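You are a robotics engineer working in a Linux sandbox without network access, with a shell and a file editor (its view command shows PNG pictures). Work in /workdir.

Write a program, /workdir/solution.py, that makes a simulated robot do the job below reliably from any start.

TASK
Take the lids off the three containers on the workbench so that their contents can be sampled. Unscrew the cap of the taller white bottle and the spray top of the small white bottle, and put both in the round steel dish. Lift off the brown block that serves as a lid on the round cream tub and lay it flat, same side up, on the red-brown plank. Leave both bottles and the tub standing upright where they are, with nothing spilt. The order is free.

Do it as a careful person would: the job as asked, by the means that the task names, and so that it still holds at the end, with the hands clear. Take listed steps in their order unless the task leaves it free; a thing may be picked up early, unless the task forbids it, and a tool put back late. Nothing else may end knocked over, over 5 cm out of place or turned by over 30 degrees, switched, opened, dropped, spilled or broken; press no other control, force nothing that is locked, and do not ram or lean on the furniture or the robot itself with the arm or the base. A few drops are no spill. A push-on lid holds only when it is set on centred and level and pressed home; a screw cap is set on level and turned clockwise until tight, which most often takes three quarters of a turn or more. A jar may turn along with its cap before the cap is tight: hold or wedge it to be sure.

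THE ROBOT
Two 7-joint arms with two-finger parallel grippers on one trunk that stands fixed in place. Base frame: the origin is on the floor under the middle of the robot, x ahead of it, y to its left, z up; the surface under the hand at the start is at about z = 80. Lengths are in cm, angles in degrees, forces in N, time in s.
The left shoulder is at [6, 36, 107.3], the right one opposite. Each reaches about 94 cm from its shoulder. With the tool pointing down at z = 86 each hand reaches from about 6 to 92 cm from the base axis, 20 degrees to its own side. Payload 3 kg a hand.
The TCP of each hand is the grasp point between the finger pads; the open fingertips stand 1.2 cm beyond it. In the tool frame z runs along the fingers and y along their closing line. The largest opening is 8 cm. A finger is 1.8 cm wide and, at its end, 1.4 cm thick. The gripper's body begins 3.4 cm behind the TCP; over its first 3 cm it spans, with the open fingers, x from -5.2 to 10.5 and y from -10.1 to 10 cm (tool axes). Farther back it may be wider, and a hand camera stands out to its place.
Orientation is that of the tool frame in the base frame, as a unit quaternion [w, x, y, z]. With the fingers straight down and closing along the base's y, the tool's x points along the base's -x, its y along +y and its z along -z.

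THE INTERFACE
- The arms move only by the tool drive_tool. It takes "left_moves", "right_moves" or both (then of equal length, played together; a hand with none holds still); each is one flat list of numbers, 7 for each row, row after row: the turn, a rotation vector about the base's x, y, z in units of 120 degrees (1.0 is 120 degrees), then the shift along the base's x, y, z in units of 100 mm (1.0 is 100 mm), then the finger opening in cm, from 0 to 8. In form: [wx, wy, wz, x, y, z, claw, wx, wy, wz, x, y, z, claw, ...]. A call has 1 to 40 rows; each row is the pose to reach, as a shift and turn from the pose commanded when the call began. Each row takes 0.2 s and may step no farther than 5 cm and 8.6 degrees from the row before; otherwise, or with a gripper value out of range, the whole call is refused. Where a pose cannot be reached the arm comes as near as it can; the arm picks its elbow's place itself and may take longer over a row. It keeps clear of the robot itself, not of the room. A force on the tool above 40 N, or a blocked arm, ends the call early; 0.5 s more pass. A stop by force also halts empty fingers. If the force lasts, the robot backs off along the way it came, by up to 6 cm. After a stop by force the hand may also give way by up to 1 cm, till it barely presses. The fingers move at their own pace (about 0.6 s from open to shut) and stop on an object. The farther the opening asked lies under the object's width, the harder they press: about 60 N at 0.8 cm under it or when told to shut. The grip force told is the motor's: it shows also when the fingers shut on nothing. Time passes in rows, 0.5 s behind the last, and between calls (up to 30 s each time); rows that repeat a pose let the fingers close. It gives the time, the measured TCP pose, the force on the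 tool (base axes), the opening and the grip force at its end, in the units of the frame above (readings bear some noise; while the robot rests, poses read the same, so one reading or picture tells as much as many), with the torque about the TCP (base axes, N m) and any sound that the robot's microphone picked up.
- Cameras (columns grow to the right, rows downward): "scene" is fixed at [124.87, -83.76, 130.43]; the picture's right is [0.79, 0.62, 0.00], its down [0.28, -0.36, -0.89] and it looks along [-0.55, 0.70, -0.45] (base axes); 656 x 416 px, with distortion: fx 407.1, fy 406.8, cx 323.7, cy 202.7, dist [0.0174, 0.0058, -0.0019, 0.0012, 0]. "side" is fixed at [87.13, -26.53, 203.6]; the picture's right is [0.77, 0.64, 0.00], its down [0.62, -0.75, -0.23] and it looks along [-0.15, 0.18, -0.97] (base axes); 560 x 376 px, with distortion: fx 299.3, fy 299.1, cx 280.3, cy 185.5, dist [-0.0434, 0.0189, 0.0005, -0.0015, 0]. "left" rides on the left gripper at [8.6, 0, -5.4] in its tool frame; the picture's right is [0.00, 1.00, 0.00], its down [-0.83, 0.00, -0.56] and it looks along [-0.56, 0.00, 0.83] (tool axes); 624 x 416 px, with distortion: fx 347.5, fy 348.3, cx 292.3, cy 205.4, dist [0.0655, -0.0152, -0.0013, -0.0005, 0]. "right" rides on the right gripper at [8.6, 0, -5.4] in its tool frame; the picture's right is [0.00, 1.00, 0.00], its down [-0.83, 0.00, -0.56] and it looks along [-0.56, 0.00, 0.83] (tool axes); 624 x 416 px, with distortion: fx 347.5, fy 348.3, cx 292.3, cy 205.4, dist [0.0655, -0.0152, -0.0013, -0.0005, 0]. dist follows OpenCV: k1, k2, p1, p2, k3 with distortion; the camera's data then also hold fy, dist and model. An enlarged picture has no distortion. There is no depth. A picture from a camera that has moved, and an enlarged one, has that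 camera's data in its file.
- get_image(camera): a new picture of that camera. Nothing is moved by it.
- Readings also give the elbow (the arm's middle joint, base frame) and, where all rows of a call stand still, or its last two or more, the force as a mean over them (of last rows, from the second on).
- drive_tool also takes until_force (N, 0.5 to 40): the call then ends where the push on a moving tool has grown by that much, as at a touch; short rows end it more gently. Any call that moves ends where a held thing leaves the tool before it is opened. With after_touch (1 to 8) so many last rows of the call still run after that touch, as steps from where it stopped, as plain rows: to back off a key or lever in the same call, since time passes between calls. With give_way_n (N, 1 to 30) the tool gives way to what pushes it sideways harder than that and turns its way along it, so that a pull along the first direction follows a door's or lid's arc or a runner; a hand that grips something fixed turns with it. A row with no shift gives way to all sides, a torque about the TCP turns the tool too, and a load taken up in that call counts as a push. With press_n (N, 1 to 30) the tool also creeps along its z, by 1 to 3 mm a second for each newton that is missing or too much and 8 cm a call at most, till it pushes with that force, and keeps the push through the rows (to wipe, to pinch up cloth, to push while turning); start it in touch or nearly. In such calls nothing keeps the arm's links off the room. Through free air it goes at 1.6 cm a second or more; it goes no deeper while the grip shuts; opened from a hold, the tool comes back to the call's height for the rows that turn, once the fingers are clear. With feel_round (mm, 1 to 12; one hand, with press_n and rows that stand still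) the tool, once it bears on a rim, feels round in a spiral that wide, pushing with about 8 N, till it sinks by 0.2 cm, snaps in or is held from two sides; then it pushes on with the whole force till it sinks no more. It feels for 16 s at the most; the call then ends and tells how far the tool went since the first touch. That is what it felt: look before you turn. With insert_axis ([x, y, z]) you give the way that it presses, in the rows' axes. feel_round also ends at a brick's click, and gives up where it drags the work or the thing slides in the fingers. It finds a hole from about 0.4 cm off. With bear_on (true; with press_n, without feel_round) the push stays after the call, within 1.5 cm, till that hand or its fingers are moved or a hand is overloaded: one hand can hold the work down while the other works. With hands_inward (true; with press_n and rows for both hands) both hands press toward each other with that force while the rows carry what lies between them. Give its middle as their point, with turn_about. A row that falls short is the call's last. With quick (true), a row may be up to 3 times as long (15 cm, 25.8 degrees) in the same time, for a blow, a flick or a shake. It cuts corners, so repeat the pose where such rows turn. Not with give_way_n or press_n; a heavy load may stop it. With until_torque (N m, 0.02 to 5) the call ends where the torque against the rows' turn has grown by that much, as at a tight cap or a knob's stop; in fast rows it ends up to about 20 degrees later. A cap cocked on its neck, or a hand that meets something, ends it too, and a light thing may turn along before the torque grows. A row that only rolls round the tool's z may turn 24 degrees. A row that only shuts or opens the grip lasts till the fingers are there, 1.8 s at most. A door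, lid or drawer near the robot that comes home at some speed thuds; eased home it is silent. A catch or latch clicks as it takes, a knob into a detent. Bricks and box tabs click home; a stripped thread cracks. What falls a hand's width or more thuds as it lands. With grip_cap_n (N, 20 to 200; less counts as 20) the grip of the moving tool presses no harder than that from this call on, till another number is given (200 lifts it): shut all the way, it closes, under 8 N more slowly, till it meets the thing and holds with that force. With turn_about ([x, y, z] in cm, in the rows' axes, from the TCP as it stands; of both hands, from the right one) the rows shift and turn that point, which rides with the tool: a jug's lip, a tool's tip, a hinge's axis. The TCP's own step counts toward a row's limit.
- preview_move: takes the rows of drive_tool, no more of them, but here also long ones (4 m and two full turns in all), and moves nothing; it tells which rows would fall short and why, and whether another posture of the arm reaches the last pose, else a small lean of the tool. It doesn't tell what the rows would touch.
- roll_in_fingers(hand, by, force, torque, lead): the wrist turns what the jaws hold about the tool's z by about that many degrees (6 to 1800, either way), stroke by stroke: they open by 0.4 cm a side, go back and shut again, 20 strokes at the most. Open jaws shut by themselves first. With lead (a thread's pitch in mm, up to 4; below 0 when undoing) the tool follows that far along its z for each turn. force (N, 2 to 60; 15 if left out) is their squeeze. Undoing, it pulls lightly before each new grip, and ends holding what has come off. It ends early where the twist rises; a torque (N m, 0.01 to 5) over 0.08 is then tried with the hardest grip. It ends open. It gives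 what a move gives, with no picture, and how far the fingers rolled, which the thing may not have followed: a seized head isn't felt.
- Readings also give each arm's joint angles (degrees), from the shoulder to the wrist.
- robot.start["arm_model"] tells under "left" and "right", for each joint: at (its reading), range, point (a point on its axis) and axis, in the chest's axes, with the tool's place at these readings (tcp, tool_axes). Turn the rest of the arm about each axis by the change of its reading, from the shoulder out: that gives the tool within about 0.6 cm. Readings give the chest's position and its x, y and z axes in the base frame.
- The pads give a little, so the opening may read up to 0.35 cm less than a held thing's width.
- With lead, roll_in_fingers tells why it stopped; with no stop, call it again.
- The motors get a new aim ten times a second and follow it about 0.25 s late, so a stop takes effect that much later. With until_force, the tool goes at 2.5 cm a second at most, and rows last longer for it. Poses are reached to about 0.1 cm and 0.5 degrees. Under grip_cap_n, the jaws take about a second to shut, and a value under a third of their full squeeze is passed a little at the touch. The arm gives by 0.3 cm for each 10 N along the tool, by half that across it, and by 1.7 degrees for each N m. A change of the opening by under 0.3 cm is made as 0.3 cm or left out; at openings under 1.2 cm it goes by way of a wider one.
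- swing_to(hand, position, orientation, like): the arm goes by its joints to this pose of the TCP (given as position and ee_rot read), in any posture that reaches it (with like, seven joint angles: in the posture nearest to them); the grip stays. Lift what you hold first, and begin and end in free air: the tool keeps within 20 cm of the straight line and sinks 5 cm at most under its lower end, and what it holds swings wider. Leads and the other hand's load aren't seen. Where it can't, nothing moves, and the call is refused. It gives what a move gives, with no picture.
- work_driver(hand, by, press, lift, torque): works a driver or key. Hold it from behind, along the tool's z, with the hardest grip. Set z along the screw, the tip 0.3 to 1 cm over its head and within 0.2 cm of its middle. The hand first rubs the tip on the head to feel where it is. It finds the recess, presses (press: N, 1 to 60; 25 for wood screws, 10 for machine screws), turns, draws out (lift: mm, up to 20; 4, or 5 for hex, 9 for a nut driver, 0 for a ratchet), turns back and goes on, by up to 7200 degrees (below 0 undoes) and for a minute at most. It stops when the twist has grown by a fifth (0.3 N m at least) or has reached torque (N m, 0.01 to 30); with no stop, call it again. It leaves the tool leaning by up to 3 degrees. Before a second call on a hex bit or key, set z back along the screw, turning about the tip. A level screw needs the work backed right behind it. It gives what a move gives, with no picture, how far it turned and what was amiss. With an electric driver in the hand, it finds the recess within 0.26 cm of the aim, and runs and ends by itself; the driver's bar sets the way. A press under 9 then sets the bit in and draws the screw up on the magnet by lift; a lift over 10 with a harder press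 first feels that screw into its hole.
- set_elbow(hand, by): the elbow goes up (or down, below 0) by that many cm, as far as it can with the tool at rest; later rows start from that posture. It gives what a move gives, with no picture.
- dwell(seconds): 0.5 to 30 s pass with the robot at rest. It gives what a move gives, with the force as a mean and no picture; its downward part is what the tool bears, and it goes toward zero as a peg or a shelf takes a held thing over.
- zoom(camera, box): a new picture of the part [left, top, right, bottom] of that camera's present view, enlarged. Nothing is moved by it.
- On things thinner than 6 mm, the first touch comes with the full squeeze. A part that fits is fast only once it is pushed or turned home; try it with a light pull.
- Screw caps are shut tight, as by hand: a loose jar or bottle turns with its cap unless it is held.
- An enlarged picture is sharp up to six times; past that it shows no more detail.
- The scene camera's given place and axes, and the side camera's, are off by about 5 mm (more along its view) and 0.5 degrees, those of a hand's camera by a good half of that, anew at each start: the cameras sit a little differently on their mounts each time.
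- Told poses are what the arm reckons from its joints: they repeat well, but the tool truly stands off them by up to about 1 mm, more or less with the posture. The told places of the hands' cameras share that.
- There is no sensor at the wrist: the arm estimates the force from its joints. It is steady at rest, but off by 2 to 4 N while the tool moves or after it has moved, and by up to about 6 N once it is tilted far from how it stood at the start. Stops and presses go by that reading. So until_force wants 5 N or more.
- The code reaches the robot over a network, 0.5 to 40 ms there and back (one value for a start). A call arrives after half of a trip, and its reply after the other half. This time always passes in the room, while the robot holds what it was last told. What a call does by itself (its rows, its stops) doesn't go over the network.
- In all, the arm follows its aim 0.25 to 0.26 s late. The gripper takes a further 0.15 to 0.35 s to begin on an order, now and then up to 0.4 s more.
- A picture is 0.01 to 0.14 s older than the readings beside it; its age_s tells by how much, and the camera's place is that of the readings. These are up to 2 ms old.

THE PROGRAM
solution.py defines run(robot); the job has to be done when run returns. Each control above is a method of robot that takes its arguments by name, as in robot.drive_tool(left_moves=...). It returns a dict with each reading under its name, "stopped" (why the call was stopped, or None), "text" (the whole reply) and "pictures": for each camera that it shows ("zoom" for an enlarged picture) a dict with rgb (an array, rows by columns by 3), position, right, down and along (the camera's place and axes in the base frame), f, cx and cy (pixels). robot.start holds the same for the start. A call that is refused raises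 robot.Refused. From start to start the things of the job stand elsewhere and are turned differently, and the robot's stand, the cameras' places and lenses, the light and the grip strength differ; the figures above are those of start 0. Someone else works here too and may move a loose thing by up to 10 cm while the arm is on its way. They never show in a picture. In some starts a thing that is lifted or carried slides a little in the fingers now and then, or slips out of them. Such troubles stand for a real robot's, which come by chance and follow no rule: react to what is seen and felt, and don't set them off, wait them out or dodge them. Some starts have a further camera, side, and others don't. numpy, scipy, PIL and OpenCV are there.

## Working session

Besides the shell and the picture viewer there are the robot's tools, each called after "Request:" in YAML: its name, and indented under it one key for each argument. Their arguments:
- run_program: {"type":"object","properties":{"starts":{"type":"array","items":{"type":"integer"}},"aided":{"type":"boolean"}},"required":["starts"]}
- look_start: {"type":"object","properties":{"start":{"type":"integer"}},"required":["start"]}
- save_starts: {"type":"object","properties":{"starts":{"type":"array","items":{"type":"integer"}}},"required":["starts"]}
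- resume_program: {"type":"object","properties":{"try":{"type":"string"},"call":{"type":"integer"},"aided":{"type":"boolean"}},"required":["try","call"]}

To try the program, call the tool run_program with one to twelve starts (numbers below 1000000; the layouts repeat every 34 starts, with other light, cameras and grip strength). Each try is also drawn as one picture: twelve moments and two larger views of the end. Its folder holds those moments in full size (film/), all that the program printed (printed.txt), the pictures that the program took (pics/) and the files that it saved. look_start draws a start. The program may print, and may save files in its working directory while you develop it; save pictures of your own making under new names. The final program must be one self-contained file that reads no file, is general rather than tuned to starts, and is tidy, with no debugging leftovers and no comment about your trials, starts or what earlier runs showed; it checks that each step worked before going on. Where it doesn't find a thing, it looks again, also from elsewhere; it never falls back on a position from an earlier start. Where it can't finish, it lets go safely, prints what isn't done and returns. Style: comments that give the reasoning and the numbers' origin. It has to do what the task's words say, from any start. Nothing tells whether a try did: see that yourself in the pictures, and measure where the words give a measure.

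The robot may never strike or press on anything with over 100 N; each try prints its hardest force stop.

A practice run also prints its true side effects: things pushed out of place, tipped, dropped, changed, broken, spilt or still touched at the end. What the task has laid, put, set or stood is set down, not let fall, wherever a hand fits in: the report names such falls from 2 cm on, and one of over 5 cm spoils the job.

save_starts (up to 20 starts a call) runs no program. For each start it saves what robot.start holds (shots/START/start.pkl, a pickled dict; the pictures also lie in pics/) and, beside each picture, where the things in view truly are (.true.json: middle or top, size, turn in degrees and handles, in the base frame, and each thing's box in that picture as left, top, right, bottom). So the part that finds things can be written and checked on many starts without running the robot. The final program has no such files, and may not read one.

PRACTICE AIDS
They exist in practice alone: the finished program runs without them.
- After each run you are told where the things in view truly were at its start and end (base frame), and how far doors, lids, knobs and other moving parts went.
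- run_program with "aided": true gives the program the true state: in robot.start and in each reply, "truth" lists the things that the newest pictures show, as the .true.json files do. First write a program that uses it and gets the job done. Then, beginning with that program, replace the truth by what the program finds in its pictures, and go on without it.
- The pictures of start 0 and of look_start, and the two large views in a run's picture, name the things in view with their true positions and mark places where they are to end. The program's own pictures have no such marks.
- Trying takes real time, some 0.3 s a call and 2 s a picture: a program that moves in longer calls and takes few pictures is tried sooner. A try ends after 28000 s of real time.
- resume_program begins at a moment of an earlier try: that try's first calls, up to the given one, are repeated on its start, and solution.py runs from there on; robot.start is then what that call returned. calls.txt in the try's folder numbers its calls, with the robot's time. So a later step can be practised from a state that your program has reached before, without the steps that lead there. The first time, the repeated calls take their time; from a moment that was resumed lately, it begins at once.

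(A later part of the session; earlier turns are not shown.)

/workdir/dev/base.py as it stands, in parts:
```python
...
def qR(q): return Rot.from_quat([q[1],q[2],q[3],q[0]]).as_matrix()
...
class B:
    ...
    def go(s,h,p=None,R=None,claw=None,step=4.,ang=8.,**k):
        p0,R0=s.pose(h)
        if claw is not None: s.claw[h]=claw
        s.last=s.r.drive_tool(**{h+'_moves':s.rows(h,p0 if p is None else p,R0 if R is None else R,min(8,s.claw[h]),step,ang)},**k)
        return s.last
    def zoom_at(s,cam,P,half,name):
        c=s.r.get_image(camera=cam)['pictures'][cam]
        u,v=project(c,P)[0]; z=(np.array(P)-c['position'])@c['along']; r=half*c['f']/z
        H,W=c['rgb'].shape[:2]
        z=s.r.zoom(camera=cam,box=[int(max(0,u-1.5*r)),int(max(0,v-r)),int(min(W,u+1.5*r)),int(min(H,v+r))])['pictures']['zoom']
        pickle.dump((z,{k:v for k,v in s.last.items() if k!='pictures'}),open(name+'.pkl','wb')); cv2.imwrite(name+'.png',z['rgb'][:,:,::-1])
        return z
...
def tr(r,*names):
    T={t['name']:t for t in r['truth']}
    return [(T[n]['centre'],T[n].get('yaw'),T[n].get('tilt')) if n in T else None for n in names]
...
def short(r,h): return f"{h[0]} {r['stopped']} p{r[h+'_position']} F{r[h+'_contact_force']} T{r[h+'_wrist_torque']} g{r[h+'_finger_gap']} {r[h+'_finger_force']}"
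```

```bash
cd /workdir && cat src/6_task.py dev/stub_eyes.py dev/build_aided.sh dev/base.py; ls dev runs
```

```text
# ---------------------------------------------------------------- the job

MOVED = 0.8         # a thing found this far from where it was planned for has been moved: plan anew


class Job:
    def __init__(self, robot):
        self.robot, self.reading = robot, robot.start
        self.left, self.right = Hand(self, "left"), Hand(self, "right")
        self.things = {}            # name: (x, y, heading, height of the foot over the bench)
        self.opened = set()         # bottles whose top is off
        self.homes = {}             # bottle: where it stood before it was carried off

    def call(self, control, **arguments):
        try:
            self.reading = getattr(self.robot, control)(**arguments)
        except self.robot.Refused as refusal:
            raise Trouble(f"{control} was refused: {refusal}") from refusal
        return self.reading["stopped"]

    def other(self, hand):
        return self.right if hand is self.left else self.left

    def view(self, hand, xy, headings, clear_of=None):
        """Look at a spot from 30 over the bench; the camera's axis meets the bench 15 ahead of the TCP."""
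        hand.visit([(at_height(xy[:2] - back * direction(heading)[:2], height), pointing_down(heading))
                    for back, height in ((15, 30), (22, 38)) for heading in headings], clear_of)
        self.eyes.look(hand)

    def confirm(self, hand, name, planned):
        """Look again on the way to a thing; gives its fresh place unless something has been moved."""
        self.eyes.look(hand, need=name)
        for key, place in planned.items():
            if key not in self.things or distance(self.things[key], place) > MOVED:
                if key == name or distance(place, planned[name]) < 45:
                    raise Trouble(f"the {key} has been moved")
        return self.things[name]

    # ------------------------------------------------------------ the block

    def lay_block(self):
        hand = self.right
        self.left.park()
        self.view(hand, self.things["plank"], (0, -30, 30))
        self.view(hand, self.things["block"], (20, 0, 50))
        planned = dict(self.things)
        posts = posts_of(planned, ("block", "tub", "plank"))
        plan = plan_block(hand.kin, planned["block"], planned["plank"], posts)
        if plan is None:
            raise Trouble("no way to take the block to the plank")
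        grasp, shift, spin, joints = plan
        hand.set_claw(8.0)
        hand.travel(raised(grasp, HOVER_Z), joints)
        for over in (None, 5.5):
            if over:
                hand.go((grasp[0] + over * UP, grasp[1]))
            block = self.confirm(hand, "block", planned)
            grasp = np.r_[block[:2], grasp[0][2]], grasp[1]
        hand.go((grasp[0] + 4 * UP, grasp[1]))
        hand.go(grasp, until_force=10)
        hand.set_claw(0.0, force=45)
        if not hand.holds(BLOCK[1]):
            raise Trouble("the fingers missed the block")
        del self.things["block"]
        way = block_way(grasp, block, self.things["plank"], shift, spin)
        hand.go(way[0], step=1.0)
        hand.go(*way[1:3], step=2.5)
        self.confirm(hand, "plank", {"plank": planned["plank"]})
        hand.touch_down(way[3][0][2] - BENCH)
        if not hand.holds(BLOCK[1]):
            raise Trouble("the block slipped out")
        hand.set_claw(8.0)
        self.things["block"] = np.array([*hand.pose[0][:2], planned["plank"][2], PLANK[2]])
        hand.rise()

    # ------------------------------------------------------------ the bottles

    def shift_bottle(self, name, goal):
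        """Carry a bottle by its top to goal, just clear of the bench."""
        hand, bottle = self.left, BOTTLES[name]
        planned = dict(self.things)
        plan = plan_shift(hand.kin, bottle, planned[name][:2], goal, posts_of(planned, [name]))
        if plan is None:
            raise Trouble(f"no free way to carry the {name}")
        axes, joints = plan
        self.right.park()
        hand.set_claw(6.0)
        hand.travel((at_height(planned[name], HOVER_Z), axes), joints)
        place = self.confirm(hand, name, planned)
        hand.go((at_height(place, bottle.grip_z + 4.5), axes))
        place = self.confirm(hand, name, planned)
        hand.go((at_height(place, bottle.grip_z), axes), until_force=10)
        hand.set_claw(0.0, force=40)
        width = 2 * bottle.lid_radius - (0.4 if name in self.opened else 0.0)
        if not hand.holds(width):
            raise Trouble(f"the fingers missed the {name}")
        self.homes.setdefault(name, place[:2])
        start = hand.aim[0] + CARRY_LIFT * UP
        end = np.r_[goal, start[2]]
        ramp = np.linspace(0, np.pi, 6 + int(1.2 * np.linalg.norm(end - start)))     # 6.5 cm/s at most
        stopped = hand.drive([(start + (end - start) * t, axes) for t in (1 - np.cos(ramp)) / 2])
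        hand.nudge(-CARRY_LIFT * UP)
        hand.set_claw(6.0)
        self.things[name] = np.array([*hand.pose[0][:2], 0.0, 0.0])
        hand.rise()
        self.eyes.look(hand, need=name)
        if stopped or distance(self.things[name], goal) > 1.2:
            raise Trouble(f"the {name} did not get there")

    def hold_bottle(self, name, plan):
        """Bring the right hand's fingers round the bottle while the left hand's camera watches."""
        hand, planned = self.right, dict(self.things)
        hover, short, grasp = hold_poses(planned[name], plan.hold_heading)
        holder = hand.kin.balls(plan.hold_joints)[0], hand.kin.radius
        self.view(self.left, planned[name], (-90, -60, -120, -30), clear_of=holder)
        self.confirm(self.left, name, planned)
        hand.set_claw(8.0)
        hand.travel(hover, plan.hold_joints)
        place = self.confirm(self.left, name, planned)
        hover, short, grasp = hold_poses(place, plan.hold_heading)
        hand.go(raised(short, 17.0))
        self.confirm(self.left, name, planned)
        hand.go(short, step=1.5)
        place = self.confirm(hand, name, planned)
        hand.go(hold_poses(place, plan.hold_heading)[2], step=1.0)
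        hand.set_claw(0.0, force=50)
        if not hand.holds(2 * BOTTLES[name].radius):
            raise Trouble(f"the holding hand missed the {name}")

    def unscrew(self, name, plan):
        """Turn the top off stroke by stroke; ends with it in the left hand, clear of the neck."""
        hand, bottle = self.left, BOTTLES[name]
        open_claw = 2 * bottle.lid_radius + 1.2
        first = pointing_down(plan.turn_heading, plan.turn_lean)
        hand.set_claw(open_claw + 0.6)
        hand.travel((at_height(self.things[name], HOVER_Z), first), plan.turn_joints)
        place = self.confirm(hand, name, {name: self.things[name]})
        hand.go((at_height(place, bottle.grip_z + 4.5), first))
        top = at_height(self.confirm(hand, name, {name: place}), bottle.grip_z)
        hand.go((top, first), until_force=10)
        turned = 0.0
        while turned < 900:
            hand.set_claw(0.0, force=200)
            if not hand.holds(2 * bottle.lid_radius):
                raise Trouble(f"the fingers missed the {bottle.lid}")
            # The thread rises 0.4 a turn.  Once the top is loose, 0.25 more keeps a pull of 3 on
            # it, so that it comes off where the thread ends instead of being wrenched there.
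            loose = turned >= 45
            rise = plan.stroke / 900 + 0.25 * loose
            angles = np.linspace(0, plan.stroke, int(plan.stroke / 7.5) + 1)[1:]
            rows = [(top + rise * min(1.0, 0.4 + angle / plan.stroke) * UP, turn("z", angle) @ first) for angle in angles]
            stopped = hand.drive(rows, **({"until_torque": 0.6} if loose else {}))
            turned += plan.stroke
            dbg("stroke", stopped, hand)
            # Pulled 0.7, a top that is still on its thread follows by less than half of that.
            before = hand.pose[0][2]
            hand.drive([(hand.aim[0] + 0.7 * UP, hand.aim[1])])
            dbg("pull", hand.pose[0][2] - before, hand)
            if hand.pose[0][2] - before > 0.55:
                if not hand.drive(between(hand.aim, raised(hand.aim, bottle.grip_z + 3.5), 0.5, 8.0), until_force=10):
                    self.opened.add(name)
                    return
            now = hand.aim[1]
            hand.drive([(top + plan.stroke / 900 * UP, now)])
            hand.set_claw(open_claw)
            top = top + plan.stroke / 900 * UP * (turned < 360)
            hand.go((top, first))
        raise Trouble(f"the {bottle.lid} does not come off")

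    def put_in_dish(self, lid, width, heading):
        hand = self.left
        dish = self.things["dish"]
        posts, other = posts_of(self.things, ("dish", "cap", "spray top")), self.right.balls
        plans = []
        for spin in range(-120, 121, 30):
            axes = pointing_down(heading + spin)
            side = 1.8 * direction(heading + spin)[:2]
            others = [self.things[key][:2] for key in ("cap", "spray top") if key in self.things]
            spot = max((dish[:2] + side, dish[:2] - side), key=lambda s: min([distance(s, o) for o in others], default=0))
            apart = min([distance(spot, o) for o in others], default=4)
            way = [raised(hand.aim, HOVER_Z - 3), (at_height(spot, HOVER_Z - 3), axes), (at_height(spot, 1.4), axes)]
            found = hand.kin.best_path(along([hand.aim, *way]), posts, other, hand.joints)
            if found:
                plans.append((found[0] + 3 * min(apart, 3.4) - abs(spin) / 90, way))
        if not plans:
            raise Trouble("no way to the dish")
        way = max(plans, key=lambda plan: plan[0])[1]
        hand.go(*way[:2], step=3.0)
        self.confirm(hand, "dish", {"dish": dish})
        hand.go(raised(way[2], 6))
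        hand.touch_down(1.4)
        dbg("set", None, hand)
        if not hand.holds(width):
            raise Trouble(f"the {lid} slipped out")
        hand.set_claw(width + 0.8)
        self.things[lid] = np.array([*hand.pose[0][:2], 0.0, 0.0])
        hand.rise()

    def let_go_of_bottle(self):
        hand = self.right
        hand.set_claw(8.0)
        hand.nudge(-STAND_OFF * hand.aim[1][:, 2], step=1.0)
        hand.rise()

    def open_bottle(self, name):
        bottle = BOTTLES[name]
        self.right.park()
        self.view(self.left, self.things[name], (-30, -60, 0))
        arms = self.left.kin, self.right.kin
        plan = plan_opening(*arms, bottle, self.things[name][:2], posts_of(self.things, [name]))
        if plan is None:
            spot = plan_station(*arms, bottle, self.things[name][:2], posts_of(self.things, [name]), self.eyes.is_bare)
            if spot is None:
                raise Trouble(f"no spot where both hands can work on the {name}")
            self.shift_bottle(name, spot)
            plan = plan_opening(*arms, bottle, self.things[name][:2], posts_of(self.things, [name]))
            if plan is None:
                raise Trouble(f"the hands cannot work on the {name} here")
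        self.hold_bottle(name, plan)
        self.unscrew(name, plan)
        self.put_in_dish(bottle.lid, 2 * bottle.lid_radius, bearing(-self.left.aim[1][:, 0]))
        self.left.park()
        self.let_go_of_bottle()

    def put_back(self, name):
        self.right.park()
        self.view(self.left, self.things[name], (-30, -60, 0))
        self.shift_bottle(name, self.homes[name])
        del self.homes[name]

    def withdraw(self):
        for hand in (self.left, self.right):
            hand.aim = hand.pose
            if hand.aim[1][2, 2] > -0.5 and hand.aim[0][2] < BENCH + 10:
                self.let_go_of_bottle()
            else:
                hand.set_claw(min(8.0, float(hand.read("finger_gap")) + 1.5))
                hand.rise()

    def attempt(self, step, *arguments):
        for _ in range(3):
            try:
                return step(*arguments)
            except Trouble as trouble:
                print(f"{trouble}; trying again")
                self.withdraw()


def run(robot):
    job = Job(robot)
    job.eyes.survey()
    job.attempt(job.lay_block)
    for name in BOTTLES:
        job.attempt(job.open_bottle, name)
        if name in job.homes:
            job.attempt(job.put_back, name)
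    job.left.park()
    job.right.park()


NAMES={'refill bottle':'tall bottle','small spray bottle':'spray bottle','steel parts dish':'dish','screw tub':'tub','sanding block':'block','hardwood plank':'plank','bottle cap':'cap','sprayer collar':'spray top'}
def truth_of(r):
    return {NAMES[t['name']]:t for t in r.get('truth',[]) if t['name'] in NAMES}
JOB=[]
def dbg(tag,v,hand):
    if not(isinstance(v,str) and tag=='stroke'): return
    T=truth_of(hand.rig.reading)
    print('   ',tag,v if not isinstance(v,float) else round(v,2),hand.read('position'),hand.read('contact_force'),hand.read('wrist_torque')[2],hand.read('finger_gap'),hand.read('finger_force'),[(k[:5],T[k]['centre'][2],T[k]['yaw']) for k in T if distance(T[k]['centre'],hand.pose[0])<2.5])
class Eyes:
    def __init__(s,rig):
        s.rig=rig; s.prev=truth_of(rig.reading); s.n=0
        call=rig.call
        def wrapped(control,**a):
            before={h.side:(h.pose,h.claw) for h in(rig.left,rig.right)}
            out=call(control,**a); s.n+=1
            T=truth_of(rig.reading); hands=(rig.left,rig.right)
            for k,t in T.items():
                if k in s.prev:
                    c0,c1=np.array(s.prev[k]['centre']),np.array(t['centre']); d=c1-c0
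                    near=[h for h in hands if np.linalg.norm(before[h.side][0][0]-c0)<9 and h.claw==0]
                    ds=[np.linalg.norm(d)]+[np.linalg.norm((c1-h.pose[0])@h.pose[1]-(c0-before[h.side][0][0])@before[h.side][0][1]) for h in near]
                    if min(ds)>0.45 and not(k=='spray top' and c1[2]<82 and min(ds)<1.2):
                        print('JUMP call',s.n,'t',rig.reading['t'],k,'held' if near else '',round(min(ds),1),s.prev[k]['centre'],t['centre'],s.prev[k]['yaw'],t['yaw'],t['tilt'],'dist',[(round(float(np.linalg.norm(before[h.side][0][0]-c0))),round(float(np.linalg.norm(h.pose[0]-c0)))) for h in hands],out)
            for h in hands:
                if h.claw==0 and h.read('finger_force')<8: print('LOOSE',s.n,rig.reading['t'],h.side,h.read('finger_gap'))
            s.prev.update(T)
            return out
        rig.call=wrapped
    def survey(s): s.look(None)
    def look(s,hand,need=None):
        for k,t in s.prev.items():
            if k in('cap','spray top'): continue
            if k=='block' and s.rig.right.claw==0 and s.rig.right.holds(6.2): continue
            s.rig.things[k]=np.array([*t['centre'][:2],t['yaw'],max(0,t['foot_top_z'][0]-80)])
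    def is_bare(s,p): return p[0]>54
cd /workdir; cat src/1_head.py src/2_kin.py dev/stub_eyes.py src/4_plan.py src/5_motion.py src/6_task.py > solution.py
import numpy as np, cv2, pickle
from scipy.spatial.transform import Rotation as Rot
def qR(q): return Rot.from_quat([q[1],q[2],q[3],q[0]]).as_matrix()
def Rq(R):
    x,y,z,w=Rot.from_matrix(R).as_quat(); return [float(w),float(x),float(y),float(z)]
def Rz(a): return Rot.from_euler('z',a,degrees=True).as_matrix()
def Ry(a): return Rot.from_euler('y',a,degrees=True).as_matrix()
DOWN=np.diag([-1.,1,-1])
def project(c,P):
    P=np.atleast_2d(P)-c['position']
    x=P@c['right']; y=P@c['down']; z=P@c['along']
    x=x/z;y=y/z
    if 'dist' in c:
        k1,k2,p1,p2,k3=c['dist']; r2=x*x+y*y; g=1+k1*r2+k2*r2*r2+k3*r2**3
        x,y=x*g+2*p1*x*y+p2*(r2+2*x*x), y*g+p1*(r2+2*y*y)+2*p2*x*y
    return np.c_[c['cx']+c['f']*x,c['cy']+c.get('fy',c['f'])*y]
class B:
    def __init__(s,robot):
        s.r=robot; s.last=robot.start; s.cmd={}; s.claw={}
        for h in('left','right'):
            s.cmd[h]=(np.array(s.last[h+'_position']),qR(s.last[h+'_ee_rot'])); s.claw[h]=s.last[h+'_finger_gap']
    def pose(s,h): return np.array(s.last[h+'_position']),qR(s.last[h+'_ee_rot'])
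    def rows(s,h,p,R,claw,step=4.,ang=8.):
        p0,R0=s.pose(h); rv=Rot.from_matrix(R@R0.T).as_rotvec(degrees=True); d=np.array(p)-p0
        n=int(max(1,np.ceil(np.linalg.norm(d)/step),np.ceil(np.linalg.norm(rv)/ang)))
        out=[]
        for i in range(1,n+1): out+=list(rv*i/n/120)+list(d*i/n/10)+[claw]
        return [float(v) for v in out]
    def go(s,h,p=None,R=None,claw=None,step=4.,ang=8.,**k):
        p0,R0=s.pose(h)
        if claw is not None: s.claw[h]=claw
        s.last=s.r.drive_tool(**{h+'_moves':s.rows(h,p0 if p is None else p,R0 if R is None else R,min(8,s.claw[h]),step,ang)},**k)
        return s.last
    def zoom_at(s,cam,P,half,name):
        c=s.r.get_image(camera=cam)['pictures'][cam]
        u,v=project(c,P)[0]; z=(np.array(P)-c['position'])@c['along']; r=half*c['f']/z
        H,W=c['rgb'].shape[:2]
        z=s.r.zoom(camera=cam,box=[int(max(0,u-1.5*r)),int(max(0,v-r)),int(min(W,u+1.5*r)),int(min(H,v+r))])['pictures']['zoom']
        pickle.dump((z,{k:v for k,v in s.last.items() if k!='pictures'}),open(name+'.pkl','wb')); cv2.imwrite(name+'.png',z['rgb'][:,:,::-1])
        return z
import numpy as np, cv2
from scipy.spatial.transform import Rotation as Rot
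UP = np.array([0., 0., 1.])
def unit(v):
    return v / np.linalg.norm(v)
def box_points(lo, hi, step=1.7):
    axes = [np.linspace(a, b, int(np.ceil((b - a) / step)) + 1) for a, b in zip(lo, hi)]
    grid = np.stack(np.meshgrid(*axes), -1).reshape(-1, 3)
    return grid[(np.isclose(grid, lo) | np.isclose(grid, hi)).any(1)]
def hand_balls():
    pts = [box_points((-2, -10.1, -11), (2, 10.1, -3.4), 2.1), box_points((-5.2, -1.7, -8.3), (-2.9, 1.7, -4.6))]
    balls = [np.c_[p, np.zeros(len(p))] for p in pts]
    balls.append([(9.2, s, -6.8, 1.7) for s in (-.3, .3)] + [(4, 0, -9.1, .7), (6, 0, -8.3, .7)])
    balls.append([(0, 0, -z, 4.5) for z in (14.5, 17.5, 20.5, 23, 25)])
    balls.append([(x, s * 6.5, -13.1, 2.3) for s in (-1, 1) for x in (-1.3, 1.3)])
    return np.vstack(balls)
class Arm:
    def __init__(self, start, side):
        m = start['arm_model'][side]
        chest, axes = np.array(start['chest position']), np.array(start['chest axes'])
        self.at = np.array(m['at']); self.range = np.array(m['range'])
        self.point = np.array(m['point']) @ axes + chest
        self.axis = np.array([unit(a) for a in np.array(m['axis']) @ axes])
        self.tcp = np.array(m['tcp']) @ axes + chest
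        self.tool = Rot.from_matrix((np.array(m['tool_axes']) @ axes).T).as_matrix()
        P, A = self.point, self.axis
        fore = A[4] * np.sign(A[4] @ (P[4] - P[3]))
        balls = [(2, P[1] + (P[2] - P[1]) * t, 6.5) for t in (0, .25, .5, .75)]
        balls += [(3, P[3] + s * 5.5 * A[3], 6) for s in (-1, 0, 1)]
        balls += [(4, P[4] - d * fore, 5.8) for d in (35, 30, 25, 20)]
        balls += [(5, P[4] - d * fore + 8 * A[5], 4) for d in (16, 11, 6)]
        balls += [(5, P[4] + s * A[5], 5.3) for s in (0, 4, 8)]
        balls += [(6, (P[4] + P[6] - 10.7 * self.tool[:, 2]) / 2, 4.8)]
        balls += [(7, self.tcp + self.tool @ b[:3], b[3]) for b in hand_balls()]
        self.link = np.array([b[0] for b in balls]); self.centre = np.array([b[1] for b in balls]); self.radius = np.array([b[2] for b in balls])
    def frames(self, q):
        q = np.radians(np.atleast_2d(q) - self.at); n = len(q)
        R, t = np.broadcast_to(np.eye(3), (n, 3, 3)), np.zeros((n, 3))
        Rs, ts = [R], [t]
        for i in range(7):
            K = np.cross(np.eye(3), self.axis[i])
            J = np.eye(3) + np.sin(q[:, i])[:, None, None] * K + (1 - np.cos(q[:, i]))[:, None, None] * (K @ K)
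            t = t + (R @ (self.point[i] - J @ self.point[i])[..., None])[..., 0]; R = R @ J
            Rs.append(R); ts.append(t)
        return np.stack(Rs, 1), np.stack(ts, 1)
    def balls(self, q):
        R, t = self.frames(q)
        return np.einsum('nkij,kj->nki', R[:, self.link], self.centre) + t[:, self.link]
    def fk(self, q):
        R, t = self.frames(q)
        return R[:, 7] @ self.tcp + t[:, 7], R[:, 7] @ self.tool
    def ik(self, p, Rg, q, iters=40, keep=4):
        q = np.array(np.atleast_2d(q), float)
        for _ in range(iters):
            R, t = self.frames(q)
            tcp = R[:, 7] @ self.tcp + t[:, 7]
            e = np.c_[(p - tcp) / 30, Rot.from_matrix(Rg @ (R[:, 7] @ self.tool).transpose(0, 2, 1)).as_rotvec()]
            A = np.einsum('nkij,kj->nki', R[:, :7], self.axis)
            P = np.einsum('nkij,kj->nki', R[:, :7], self.point) + t[:, :7]
            J = np.concatenate([np.cross(A, tcp[:, None] - P) / 30, A], 2)
            dq = (J @ np.linalg.solve(J.transpose(0, 2, 1) @ J + 2e-3 * np.eye(6), e[..., None]))[..., 0]
            dq /= np.maximum(1, np.abs(dq).max(1, keepdims=True) / .4)
            q = np.clip(q + np.degrees(dq), self.range[:, 0] + keep, self.range[:, 1] - keep)
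        return q, np.linalg.norm(e, axis=1) < 4e-3
def tool_rot(heading, dip, camera_up=True):
    h, d = np.radians(heading), np.radians(dip)
    z = np.array([np.cos(h) * np.cos(d), np.sin(h) * np.cos(d), -np.sin(d)])
    y = np.array([np.sin(h), -np.cos(h), 0.]) * (1 if camera_up else -1)
    return np.c_[np.cross(y, z), y, z]
def tr(r,*names):
    T={t['name']:t for t in r['truth']}
    return [(T[n]['centre'],T[n].get('yaw'),T[n].get('tilt')) if n in T else None for n in names]
def best_q(a,P,R):
    rng=np.random.default_rng(0)
    q0=rng.uniform(a.range[:,0],a.range[:,1],(150,7))*.8; q0[:,0]*=.6; q0[:,1]=abs(q0[:,1]); q0[:,2]*=.6
    q,ok=a.ik(np.array(P),R,q0); q=q[ok]
    low=(a.balls(q)[:,:,2]-a.radius)[:,a.link<7].min(1)-80
    mar=np.minimum(q-a.range[:,0],a.range[:,1]-q).min(1)
    return q[np.argmax(np.minimum(low,5)*5+np.minimum(mar,30)-abs(q[:,0])*.05)]
def short(r,h): return f"{h[0]} {r['stopped']} p{r[h+'_position']} F{r[h+'_contact_force']} T{r[h+'_wrist_torque']} g{r[h+'_finger_gap']} {r[h+'_finger_force']}"
dev:
base.py
build_aided.sh
grid.py
hs.py
kin.py
lib0.py
m_left.png
m_scene.png
m_side.png
mont.py
o0.txt
o1.txt
stub_eyes.py
t1.py
t2.py
t3.py
tab.py
v.png

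runs:
003_start1
004_start0
005_start14
006_start14
007_start14
008_start14
009_start14
010_start0
011_start1
011_start13
011_start14
011_start2
011_start4
011_start5
```

```bash
cd /workdir && cat dev/mont.py dev/hs.py dev/t3.py; ls shots/0 shots/0/pics; cat shots/0/pics/*left*.true.json | head -c 3000; echo; cat start0/pics/000_left.json
```

```text
import sys,pickle,numpy as np,cv2
cam=sys.argv[1]; ss=[int(a) for a in sys.argv[2].split(',')]; nc=int(sys.argv[3])
ims=[]
for s in ss:
    st=pickle.load(open(f'shots/{s}/start.pkl','rb'))
    im=cv2.resize(st['pictures'][cam]['rgb'][:,:,::-1].copy(),(624,416))
    cv2.putText(im,str(s),(5,20),0,0.7,(0,255,0),2); ims.append(im)
while len(ims)%nc: ims.append(np.zeros_like(ims[0]))
cv2.imwrite('dev/m_%s.png'%cam,np.vstack([np.hstack(ims[i:i+nc]) for i in range(0,len(ims),nc)]))
import sys,cv2,numpy as np
nc=int(sys.argv[1]); a=[cv2.resize(cv2.imread(f),(624,416)) for f in sys.argv[2:]]
while len(a)%nc: a.append(np.zeros_like(a[0]))
cv2.imwrite('/workdir/dev/v.png',np.vstack([np.hstack(a[i:i+nc]) for i in range(0,len(a),nc)]))
import sys,json,glob,pickle,time
for f in('1_head','2_kin','4_plan'): exec(open(f'src/{f}.py').read())
N={'refill bottle':'tall bottle','small spray bottle':'spray bottle','steel parts dish':'dish','screw tub':'tub','sanding block':'block','hardwood plank':'plank'}
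for s in range(int(sys.argv[1]),34,2):
    st=pickle.load(open(f'shots/{s}/start.pkl','rb'))
    T={N[t['name']]:np.array([*t['centre'][:2],t['yaw'],0]) for f in glob.glob(f'shots/{s}/pics/*.true.json') for t in json.load(open(f))['things'] if t['name'] in N}
    T['block']=T['plank']+[0,0,0,1.8]
    L,R=Kinematics(st,'left'),Kinematics(st,'right'); out=f'{s:2d}'
    for n,b in BOTTLES.items():
        t=time.time(); posts=posts_of(T,[n]); xy=T[n][:2]
        o=plan_opening(L,R,b,xy,posts); out+=f' | {xy}'
        if not o:
            sp=plan_station(L,R,b,xy,posts,lambda p:p[0]>53)
            if sp is None: out+=' NONE'; continue
            out+=f' MOVE {distance(sp,xy):.0f}'; o=plan_opening(L,R,b,sp,posts)
        out+=f' m{o.merit:.1f} h{o.hold_heading} s{o.stroke} l{o.turn_lean:.0f} {time.time()-t:.0f}s'
    print(out,flush=True)
shots/0:
pics
start.pkl

shots/0/pics:
000_left.json
000_left.png
000_left.true.json
000_right.json
000_right.png
000_right.true.json
000_scene.json
000_scene.png
000_scene.true.json
000_side.json
000_side.png
000_side.true.json
{"time_s": 0.0, "things": [{"name": "refill bottle", "centre": [74.5, 32.3, 87.4], "size": [4.9, 4.9, 14.8], "yaw": -115.0, "tilt": 0, "foot_top_z": [80.0, 94.8], "box": [228, 230, 273, 319]}, {"name": "steel parts dish", "centre": [60.4, 53.2, 81.9], "size": [14.0, 13.6, 3.8], "yaw": -151.0, "tilt": 0, "foot_top_z": [80.0, 83.8], "box": [366, 108, 495, 219]}, {"name": "small spray bottle", "centre": [66.4, 24.0, 85.1], "size": [3.8, 3.8, 10.2], "yaw": -83.0, "tilt": 0, "foot_top_z": [80.0, 90.2], "box": [157, 183, 205, 244]}, {"name": "sanding block", "centre": [73.0, -5.0, 90.0], "size": [11.0, 6.2, 3.0], "yaw": 90.0, "tilt": 0, "foot_top_z": [88.5, 91.5], "box": [-42, 259, -9, 314]}, {"name": "hardwood plank",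 "centre": [86.5, -34.0, 80.9], "size": [38.0, 9.5, 1.8], "yaw": 161.0, "tilt": 0, "foot_top_z": [80.0, 81.8]}, {"name": "spray button", "centre": [66.4, 24.0, 91.5], "moves": "slides", "axis": [0.0, 0.0, -1.0], "now": -0.0, "shut_open": [0.0, 0.4], "box": [153, 244, 173, 263]}, {"name": "bottle cap", "centre": [74.5, 32.3, 94.3], "size": [2.8, 2.8, 1.6], "yaw": -115.0, "tilt": 0, "foot_top_z": [93.5, 95.1], "box": [231, 311, 257, 339]}, {"name": "sprayer collar", "centre": [66.4, 24.0, 89.8], "size": [2.4, 2.4, 1.4], "yaw": -83.0, "tilt": 0, "foot_top_z": [89.1, 90.5], "box": [155, 231, 181, 255]}, {"name": "screw tub", "centre": [73.0, -5.0, 84.3], "size": [7.6, 7.4, 8.5], "yaw": 90.0, "tilt": 0, "foot_top_z": [80.0, 88.5], "box": [-41, 214, 13, 280]}]}
{"position": [41.3, 37.76, 119.33], "right": [0.0, 1.0, 0.0003], "down": [0.8264, -0.0001, 0.5631], "along": [0.5631, 0.0003, -0.8264], "f": 347.5, "cx": 292.3, "cy": 205.4, "fy": 348.3, "dist": [0.0655, -0.0152, -0.0013, -0.0005, 0], "model": "radial", "age_s": 0.024}
```

View /workdir/runs/011_start2/film.png

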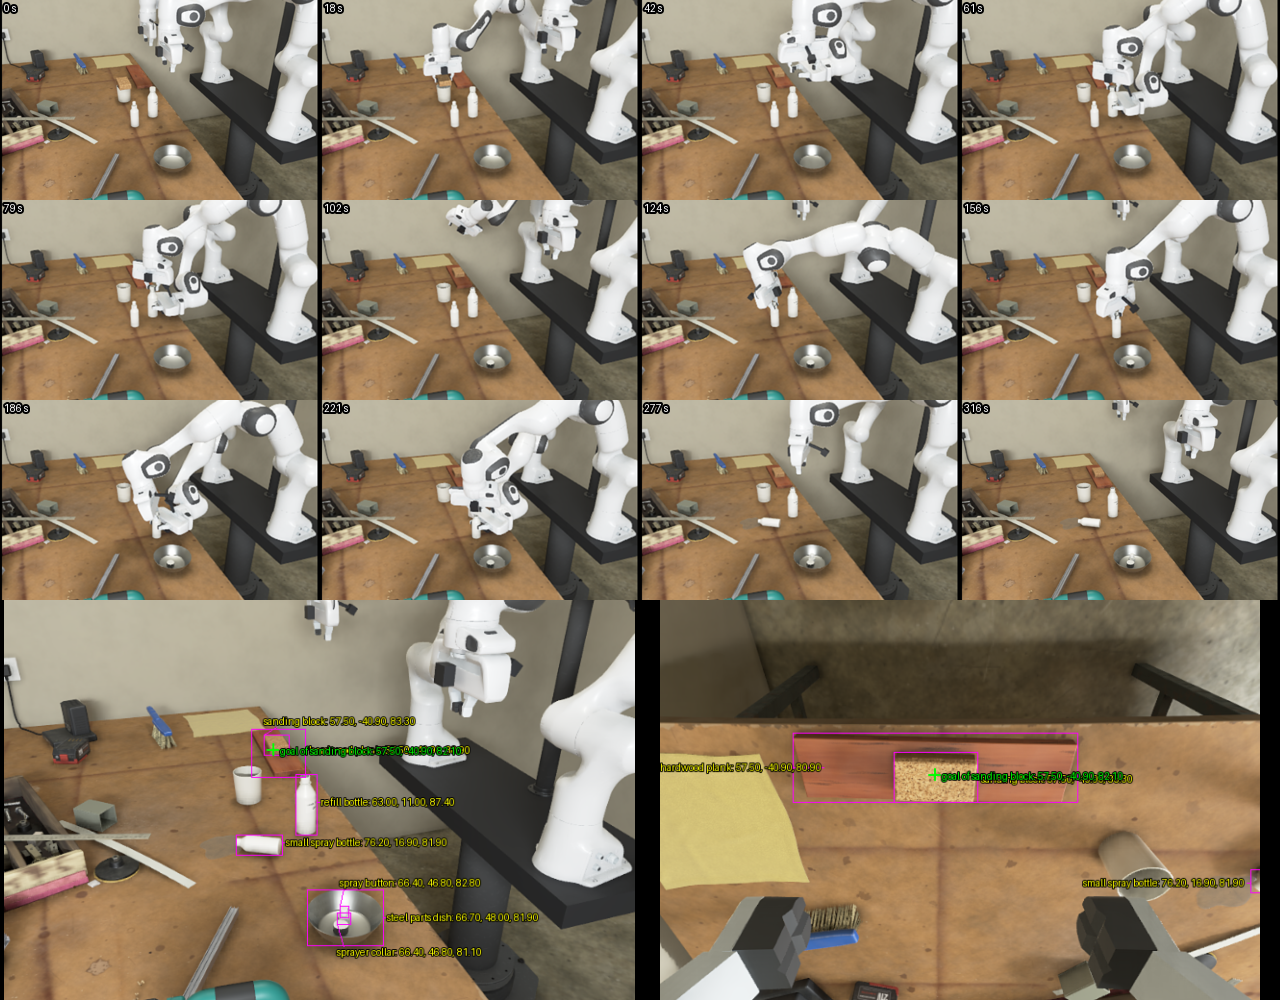

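```bash
cd /workdir && cat runs/011_start2/printed.txt | cut -c1-260; echo; cat runs/011_start13/printed.txt | cut -c1-260; ls runs/011_start2; sed -n 1,12p runs/011_start2/calls.txt | cut -c1-250
```

```text
the hands cannot work on the spray bottle here; trying again
JUMP call 97 t 155.9 spray bottle held 0.5 [68.6, 25.5, 85.1] [66.8, 28.8, 85.1] 162.0 163.0 0 dist [(5, 7), (78, 78)] None
JUMP call 97 t 155.9 spray top held 0.5 [68.6, 25.5, 89.8] [66.7, 28.7, 89.8] 162.0 163.0 0 dist [(0, 4), (76, 76)] None
JUMP call 146 t 235.3 spray bottle  1.4 [66.9, 29.0, 85.1] [67.6, 27.8, 85.1] 173.0 166.0 0 dist [(43, 43), (1, 1)] None
JUMP call 162 t 264.4 spray bottle held 2.0 [67.5, 27.8, 85.1] [71.9, 18.7, 85.3] 160.0 161.0 25 dist [(5, 13), (80, 80)] None
JUMP call 164 t 267.2 spray bottle  5.7 [72.0, 18.7, 85.3] [76.2, 16.9, 81.9] 161.0 -119.0 90 dist [(6, 6), (74, 74)] None
the spray bottle did not get there; trying again
LOOSE 179 288.9 left 0.0
the fingers missed the spray bottle; trying again
the fingers missed the spray bottle; trying again

JUMP call 33 t 55.6 tall bottle held 1.3 [76.8, 13.2, 87.4] [64.1, 13.0, 87.5] -84.0 -83.0 3 dist [(7, 16), (71, 71)] None
JUMP call 33 t 55.6 cap held 1.0 [76.8, 13.3, 94.4] [63.7, 12.9, 94.4] -84.0 -83.0 3 dist [(0, 14), (68, 68)] None
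JUMP call 35 t 57.8 cap  0.8 [63.7, 12.9, 94.4] [64.4, 13.2, 94.4] -83.0 -83.0 1 dist [(1, 1), (62, 62)] None
the tall bottle did not get there; trying again
JUMP call 88 t 135.5 tall bottle  1.6 [64.5, 13.0, 87.4] [64.5, 14.6, 87.4] -75.0 -75.0 0 dist [(47, 47), (1, 1)] None
JUMP call 185 t 285.0 spray bottle held 1.1 [66.0, 9.1, 85.2] [68.3, 8.0, 85.3] 12.0 14.0 19 dist [(5, 6), (64, 64)] None
JUMP call 187 t 288.1 spray bottle  1.5 [68.3, 8.0, 85.3] [66.9, 8.6, 85.1] 14.0 16.0 0 dist [(5, 5), (64, 64)] None
the spray bottle did not get there; trying again
calls.txt
film
film.png
pics
printed.txt
solution.py
1 1.9 s swing_to
2 2.6 s drive_tool
3 4.2 s swing_to
4 5.0 s drive_tool
5 6.7 s swing_to
6 7.4 s drive_tool
7 8.3 s drive_tool
8 10.7 s swing_to
9 11.4 s drive_tool
10 12.4 s drive_tool
11 13.2 s drive_tool
12 15.3 s drive_tool
```

```bash
cd /workdir && sed -n 76,94p runs/011_start13/calls.txt | tr '\n' ';'; echo; sed -n 138,150p runs/011_start2/calls.txt | tr '\n' ';'; ls runs/011_start13/film
```

```text
76 117.4 s drive_tool;77 120.3 s drive_tool;78 121.0 s drive_tool;79 122.5 s drive_tool;80 124.8 s drive_tool;81 126.1 s drive_tool;82 127.0 s drive_tool;83 128.9 s drive_tool;84 130.0 s drive_tool;85 131.7 s drive_tool;86 133.7 s swing_to;87 134.4 s drive_tool;88 135.5 s drive_tool;89 136.6 s drive_tool;90 138.1 s drive_tool;91 140.3 s swing_to;92 142.4 s swing_to;93 143.1 s drive_tool;94 144.8 s swing_to;
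138 223.7 s drive_tool;139 225.0 s drive_tool;140 225.9 s drive_tool;141 227.7 s drive_tool;142 229.2 s drive_tool;143 230.9 s drive_tool;144 233.0 s swing_to;145 233.7 s drive_tool;146 235.3 s drive_tool;147 236.5 s drive_tool;148 238.0 s drive_tool;149 241.0 s swing_to;150 243.9 s swing_to;00_0s.png
01_19s.png
02_42s.png
03_61s.png
04_80s.png
05_103s.png
06_125s.png
07_156s.png
08_188s.png
09_225s.png
10_280s.png
11_316s.png
```

```bash
cd /workdir && cat dev/base.py > solution.py && cat >> solution.py <<'E'
def run(robot):
    b=B(robot); r=robot.start
    print(short(r,'right'),tr(r,'refill bottle'), qR(r['right_ee_rot']).round(2).tolist())
    b.zoom_at('scene',[64.5,13,86],9,'a')
    z=robot.get_image(camera='right')['pictures']['right']; cv2.imwrite('r0.png',z['rgb'][:,:,::-1])
    for c in (5.0,5.4,5.8,6.5,8):
        r=b.go('right',claw=c); print(c,short(r,'right'),tr(r,'refill bottle'))
    z=robot.get_image(camera='right')['pictures']['right']; cv2.imwrite('r1.png',z['rgb'][:,:,::-1])
E
```

```text
(no output)
```

Request:
resume_program:
  try: "011_start13"
  call: 87
  aided: true

```text
start 13: the program ran to its end; ended at 140 s after 9 calls; force stops 0; side effects: refill bottle was pushed out of place; picture: runs/012_start13/film.png
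truly, at the start (base frame, cm): refill bottle middle [76.8, 13.2, 87.4], turned -84.0 degrees; steel parts dish middle [59.8, 32.0, 81.9], turned -1.0 degrees; small spray bottle middle [69.1, 7.5, 85.1], turned 12.0 degrees; sanding block middle [73.0, -10.0, 90.0], turned 90.0 degrees; hardwood plank middle [89.2, -24.0, 80.9], turned 3.0 degrees; spray button middle [69.1, 7.5, 91.5], slid to -0.0 (shut 0.0, open 0.4); bottle cap middle [76.8, 13.2, 94.3], turned -84.0 degrees; sprayer collar middle [69.1, 7.5, 89.8], turned 12.0 degrees; screw tub middle [73.0, -10.0, 84.3], turned 90.0 degrees
truly, at the end (base frame, cm): refill bottle middle [64.5, 13.1, 87.4], turned -75.0 degrees; steel parts dish middle [60.1, 31.7, 81.9], turned -1.0 degrees; small spray bottle middle [69.1, 7.5, 85.1], turned 12.0 degrees; sanding block middle [89.2, -23.9, 83.3], turned 3.0 degrees; hardwood plank middle [89.2, -24.0, 80.9], turned 3.0 degrees; sprayer collar middle [69.1, 7.5, 89.8], turned 12.0 degrees; spray button middle [69.1, 7.5, 91.5], slid to -0.0 (shut 0.0, open 0.4); bottle cap middle [61.4, 33.2, 81.2], turned -84.0 degrees; screw tub middle [73.0, -10.0, 84.3], turned 90.0 degrees; sanding pad middle [107.3, 15.0, 81.7], turned 90.0 degrees; edge band strip middle [107.0, 6.9, 80.6], turned 127.0 degrees
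truly, parts that move: spray button slides from 0 (shut) to 4 (open) mm: -0 at the start, -0 to -0 on the way, -0 at the end
r None p[64.44, 12.99, 85.92] F[0.6, -2.1, 1.3] T[-0.09, 0.57, 0.64] g4.72 35.1 [([64.5, 13.0, 87.4], -75.0, 0)] [[-0.0, 0.01, 1.0], [0.0, -1.0, 0.01], [1.0, 0.0, -0.0]]
5.0 r None p[64.44, 12.99, 85.92] F[0.7, -2.3, 0.7] T[-0.1, 0.46, 0.63] g5.02 0.1 [([64.5, 13.1, 87.4], -75.0, 0)]
5.4 r None p[64.44, 12.99, 85.92] F[0.6, -2.3, 0.7] T[-0.1, 0.47, 0.64] g5.43 0.1 [([64.5, 13.1, 87.4], -75.0, 0)]
5.8 r None p[64.44, 12.99, 85.92] F[0.6, -2.3, 0.7] T[-0.1, 0.48, 0.64] g5.83 0.0 [([64.5, 13.1, 87.4], -75.0, 0)]
6.5 r None p[64.44, 12.99, 85.92] F[0.7, -2.3, 0.7] T[-0.09, 0.47, 0.64] g6.51 0.1 [([64.5, 13.1, 87.4], -75.0, 0)]
8 r None p[64.44, 12.99, 85.92] F[0.6, -2.4, 0.7] T[-0.1, 0.48, 0.65] g7.99 0.1 [([64.5, 13.1, 87.4], -75.0, 0)]
```

```bash
cd /workdir && cat dev/base.py > solution.py && cat >> solution.py <<'E'
def run(robot):
    b=B(robot); r=robot.start
    r=robot.drive_tool(right_moves=[0,0,0,0,0,0,8.0]); print(short(r,'right'),tr(r,'refill bottle'))
    z=robot.get_image(camera='right')['pictures']['right']; cv2.imwrite('r1.png',z['rgb'][:,:,::-1])
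E
```

```text
(no output)
```

Request:
resume_program:
  try: "011_start13"
  call: 87
  aided: true

```text
start 13: the program ran to its end; ended at 135 s after 2 calls; force stops 0; side effects: refill bottle was pushed out of place; picture: runs/013_start13/film.png
truly, at the start (base frame, cm): refill bottle middle [76.8, 13.2, 87.4], turned -84.0 degrees; steel parts dish middle [59.8, 32.0, 81.9], turned -1.0 degrees; small spray bottle middle [69.1, 7.5, 85.1], turned 12.0 degrees; sanding block middle [73.0, -10.0, 90.0], turned 90.0 degrees; hardwood plank middle [89.2, -24.0, 80.9], turned 3.0 degrees; spray button middle [69.1, 7.5, 91.5], slid to -0.0 (shut 0.0, open 0.4); bottle cap middle [76.8, 13.2, 94.3], turned -84.0 degrees; sprayer collar middle [69.1, 7.5, 89.8], turned 12.0 degrees; screw tub middle [73.0, -10.0, 84.3], turned 90.0 degrees
truly, at the end (base frame, cm): refill bottle middle [64.5, 14.6, 87.4], turned -75.0 degrees; steel parts dish middle [60.1, 31.7, 81.9], turned -1.0 degrees; small spray bottle middle [69.1, 7.5, 85.1], turned 12.0 degrees; sanding block middle [89.2, -23.9, 83.3], turned 3.0 degrees; hardwood plank middle [89.2, -24.0, 80.9], turned 3.0 degrees; sprayer collar middle [69.1, 7.5, 89.8], turned 12.0 degrees; spray button middle [69.1, 7.5, 91.5], slid to -0.0 (shut 0.0, open 0.4); bottle cap middle [61.4, 33.2, 81.2], turned -84.0 degrees; screw tub middle [73.0, -10.0, 84.3], turned 90.0 degrees; sanding pad middle [107.3, 15.0, 81.7], turned 90.0 degrees; edge band strip middle [107.0, 6.9, 80.6], turned 127.0 degrees
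truly, parts that move: spray button slides from 0 (shut) to 4 (open) mm: -0 at the start, -0 to -0 on the way, -0 at the end
r None p[64.44, 12.99, 85.92] F[0.9, -2.6, 1.5] T[-0.13, 0.54, 0.65] g7.99 0.1 [([64.5, 14.6, 87.4], -75.0, 0)]
```

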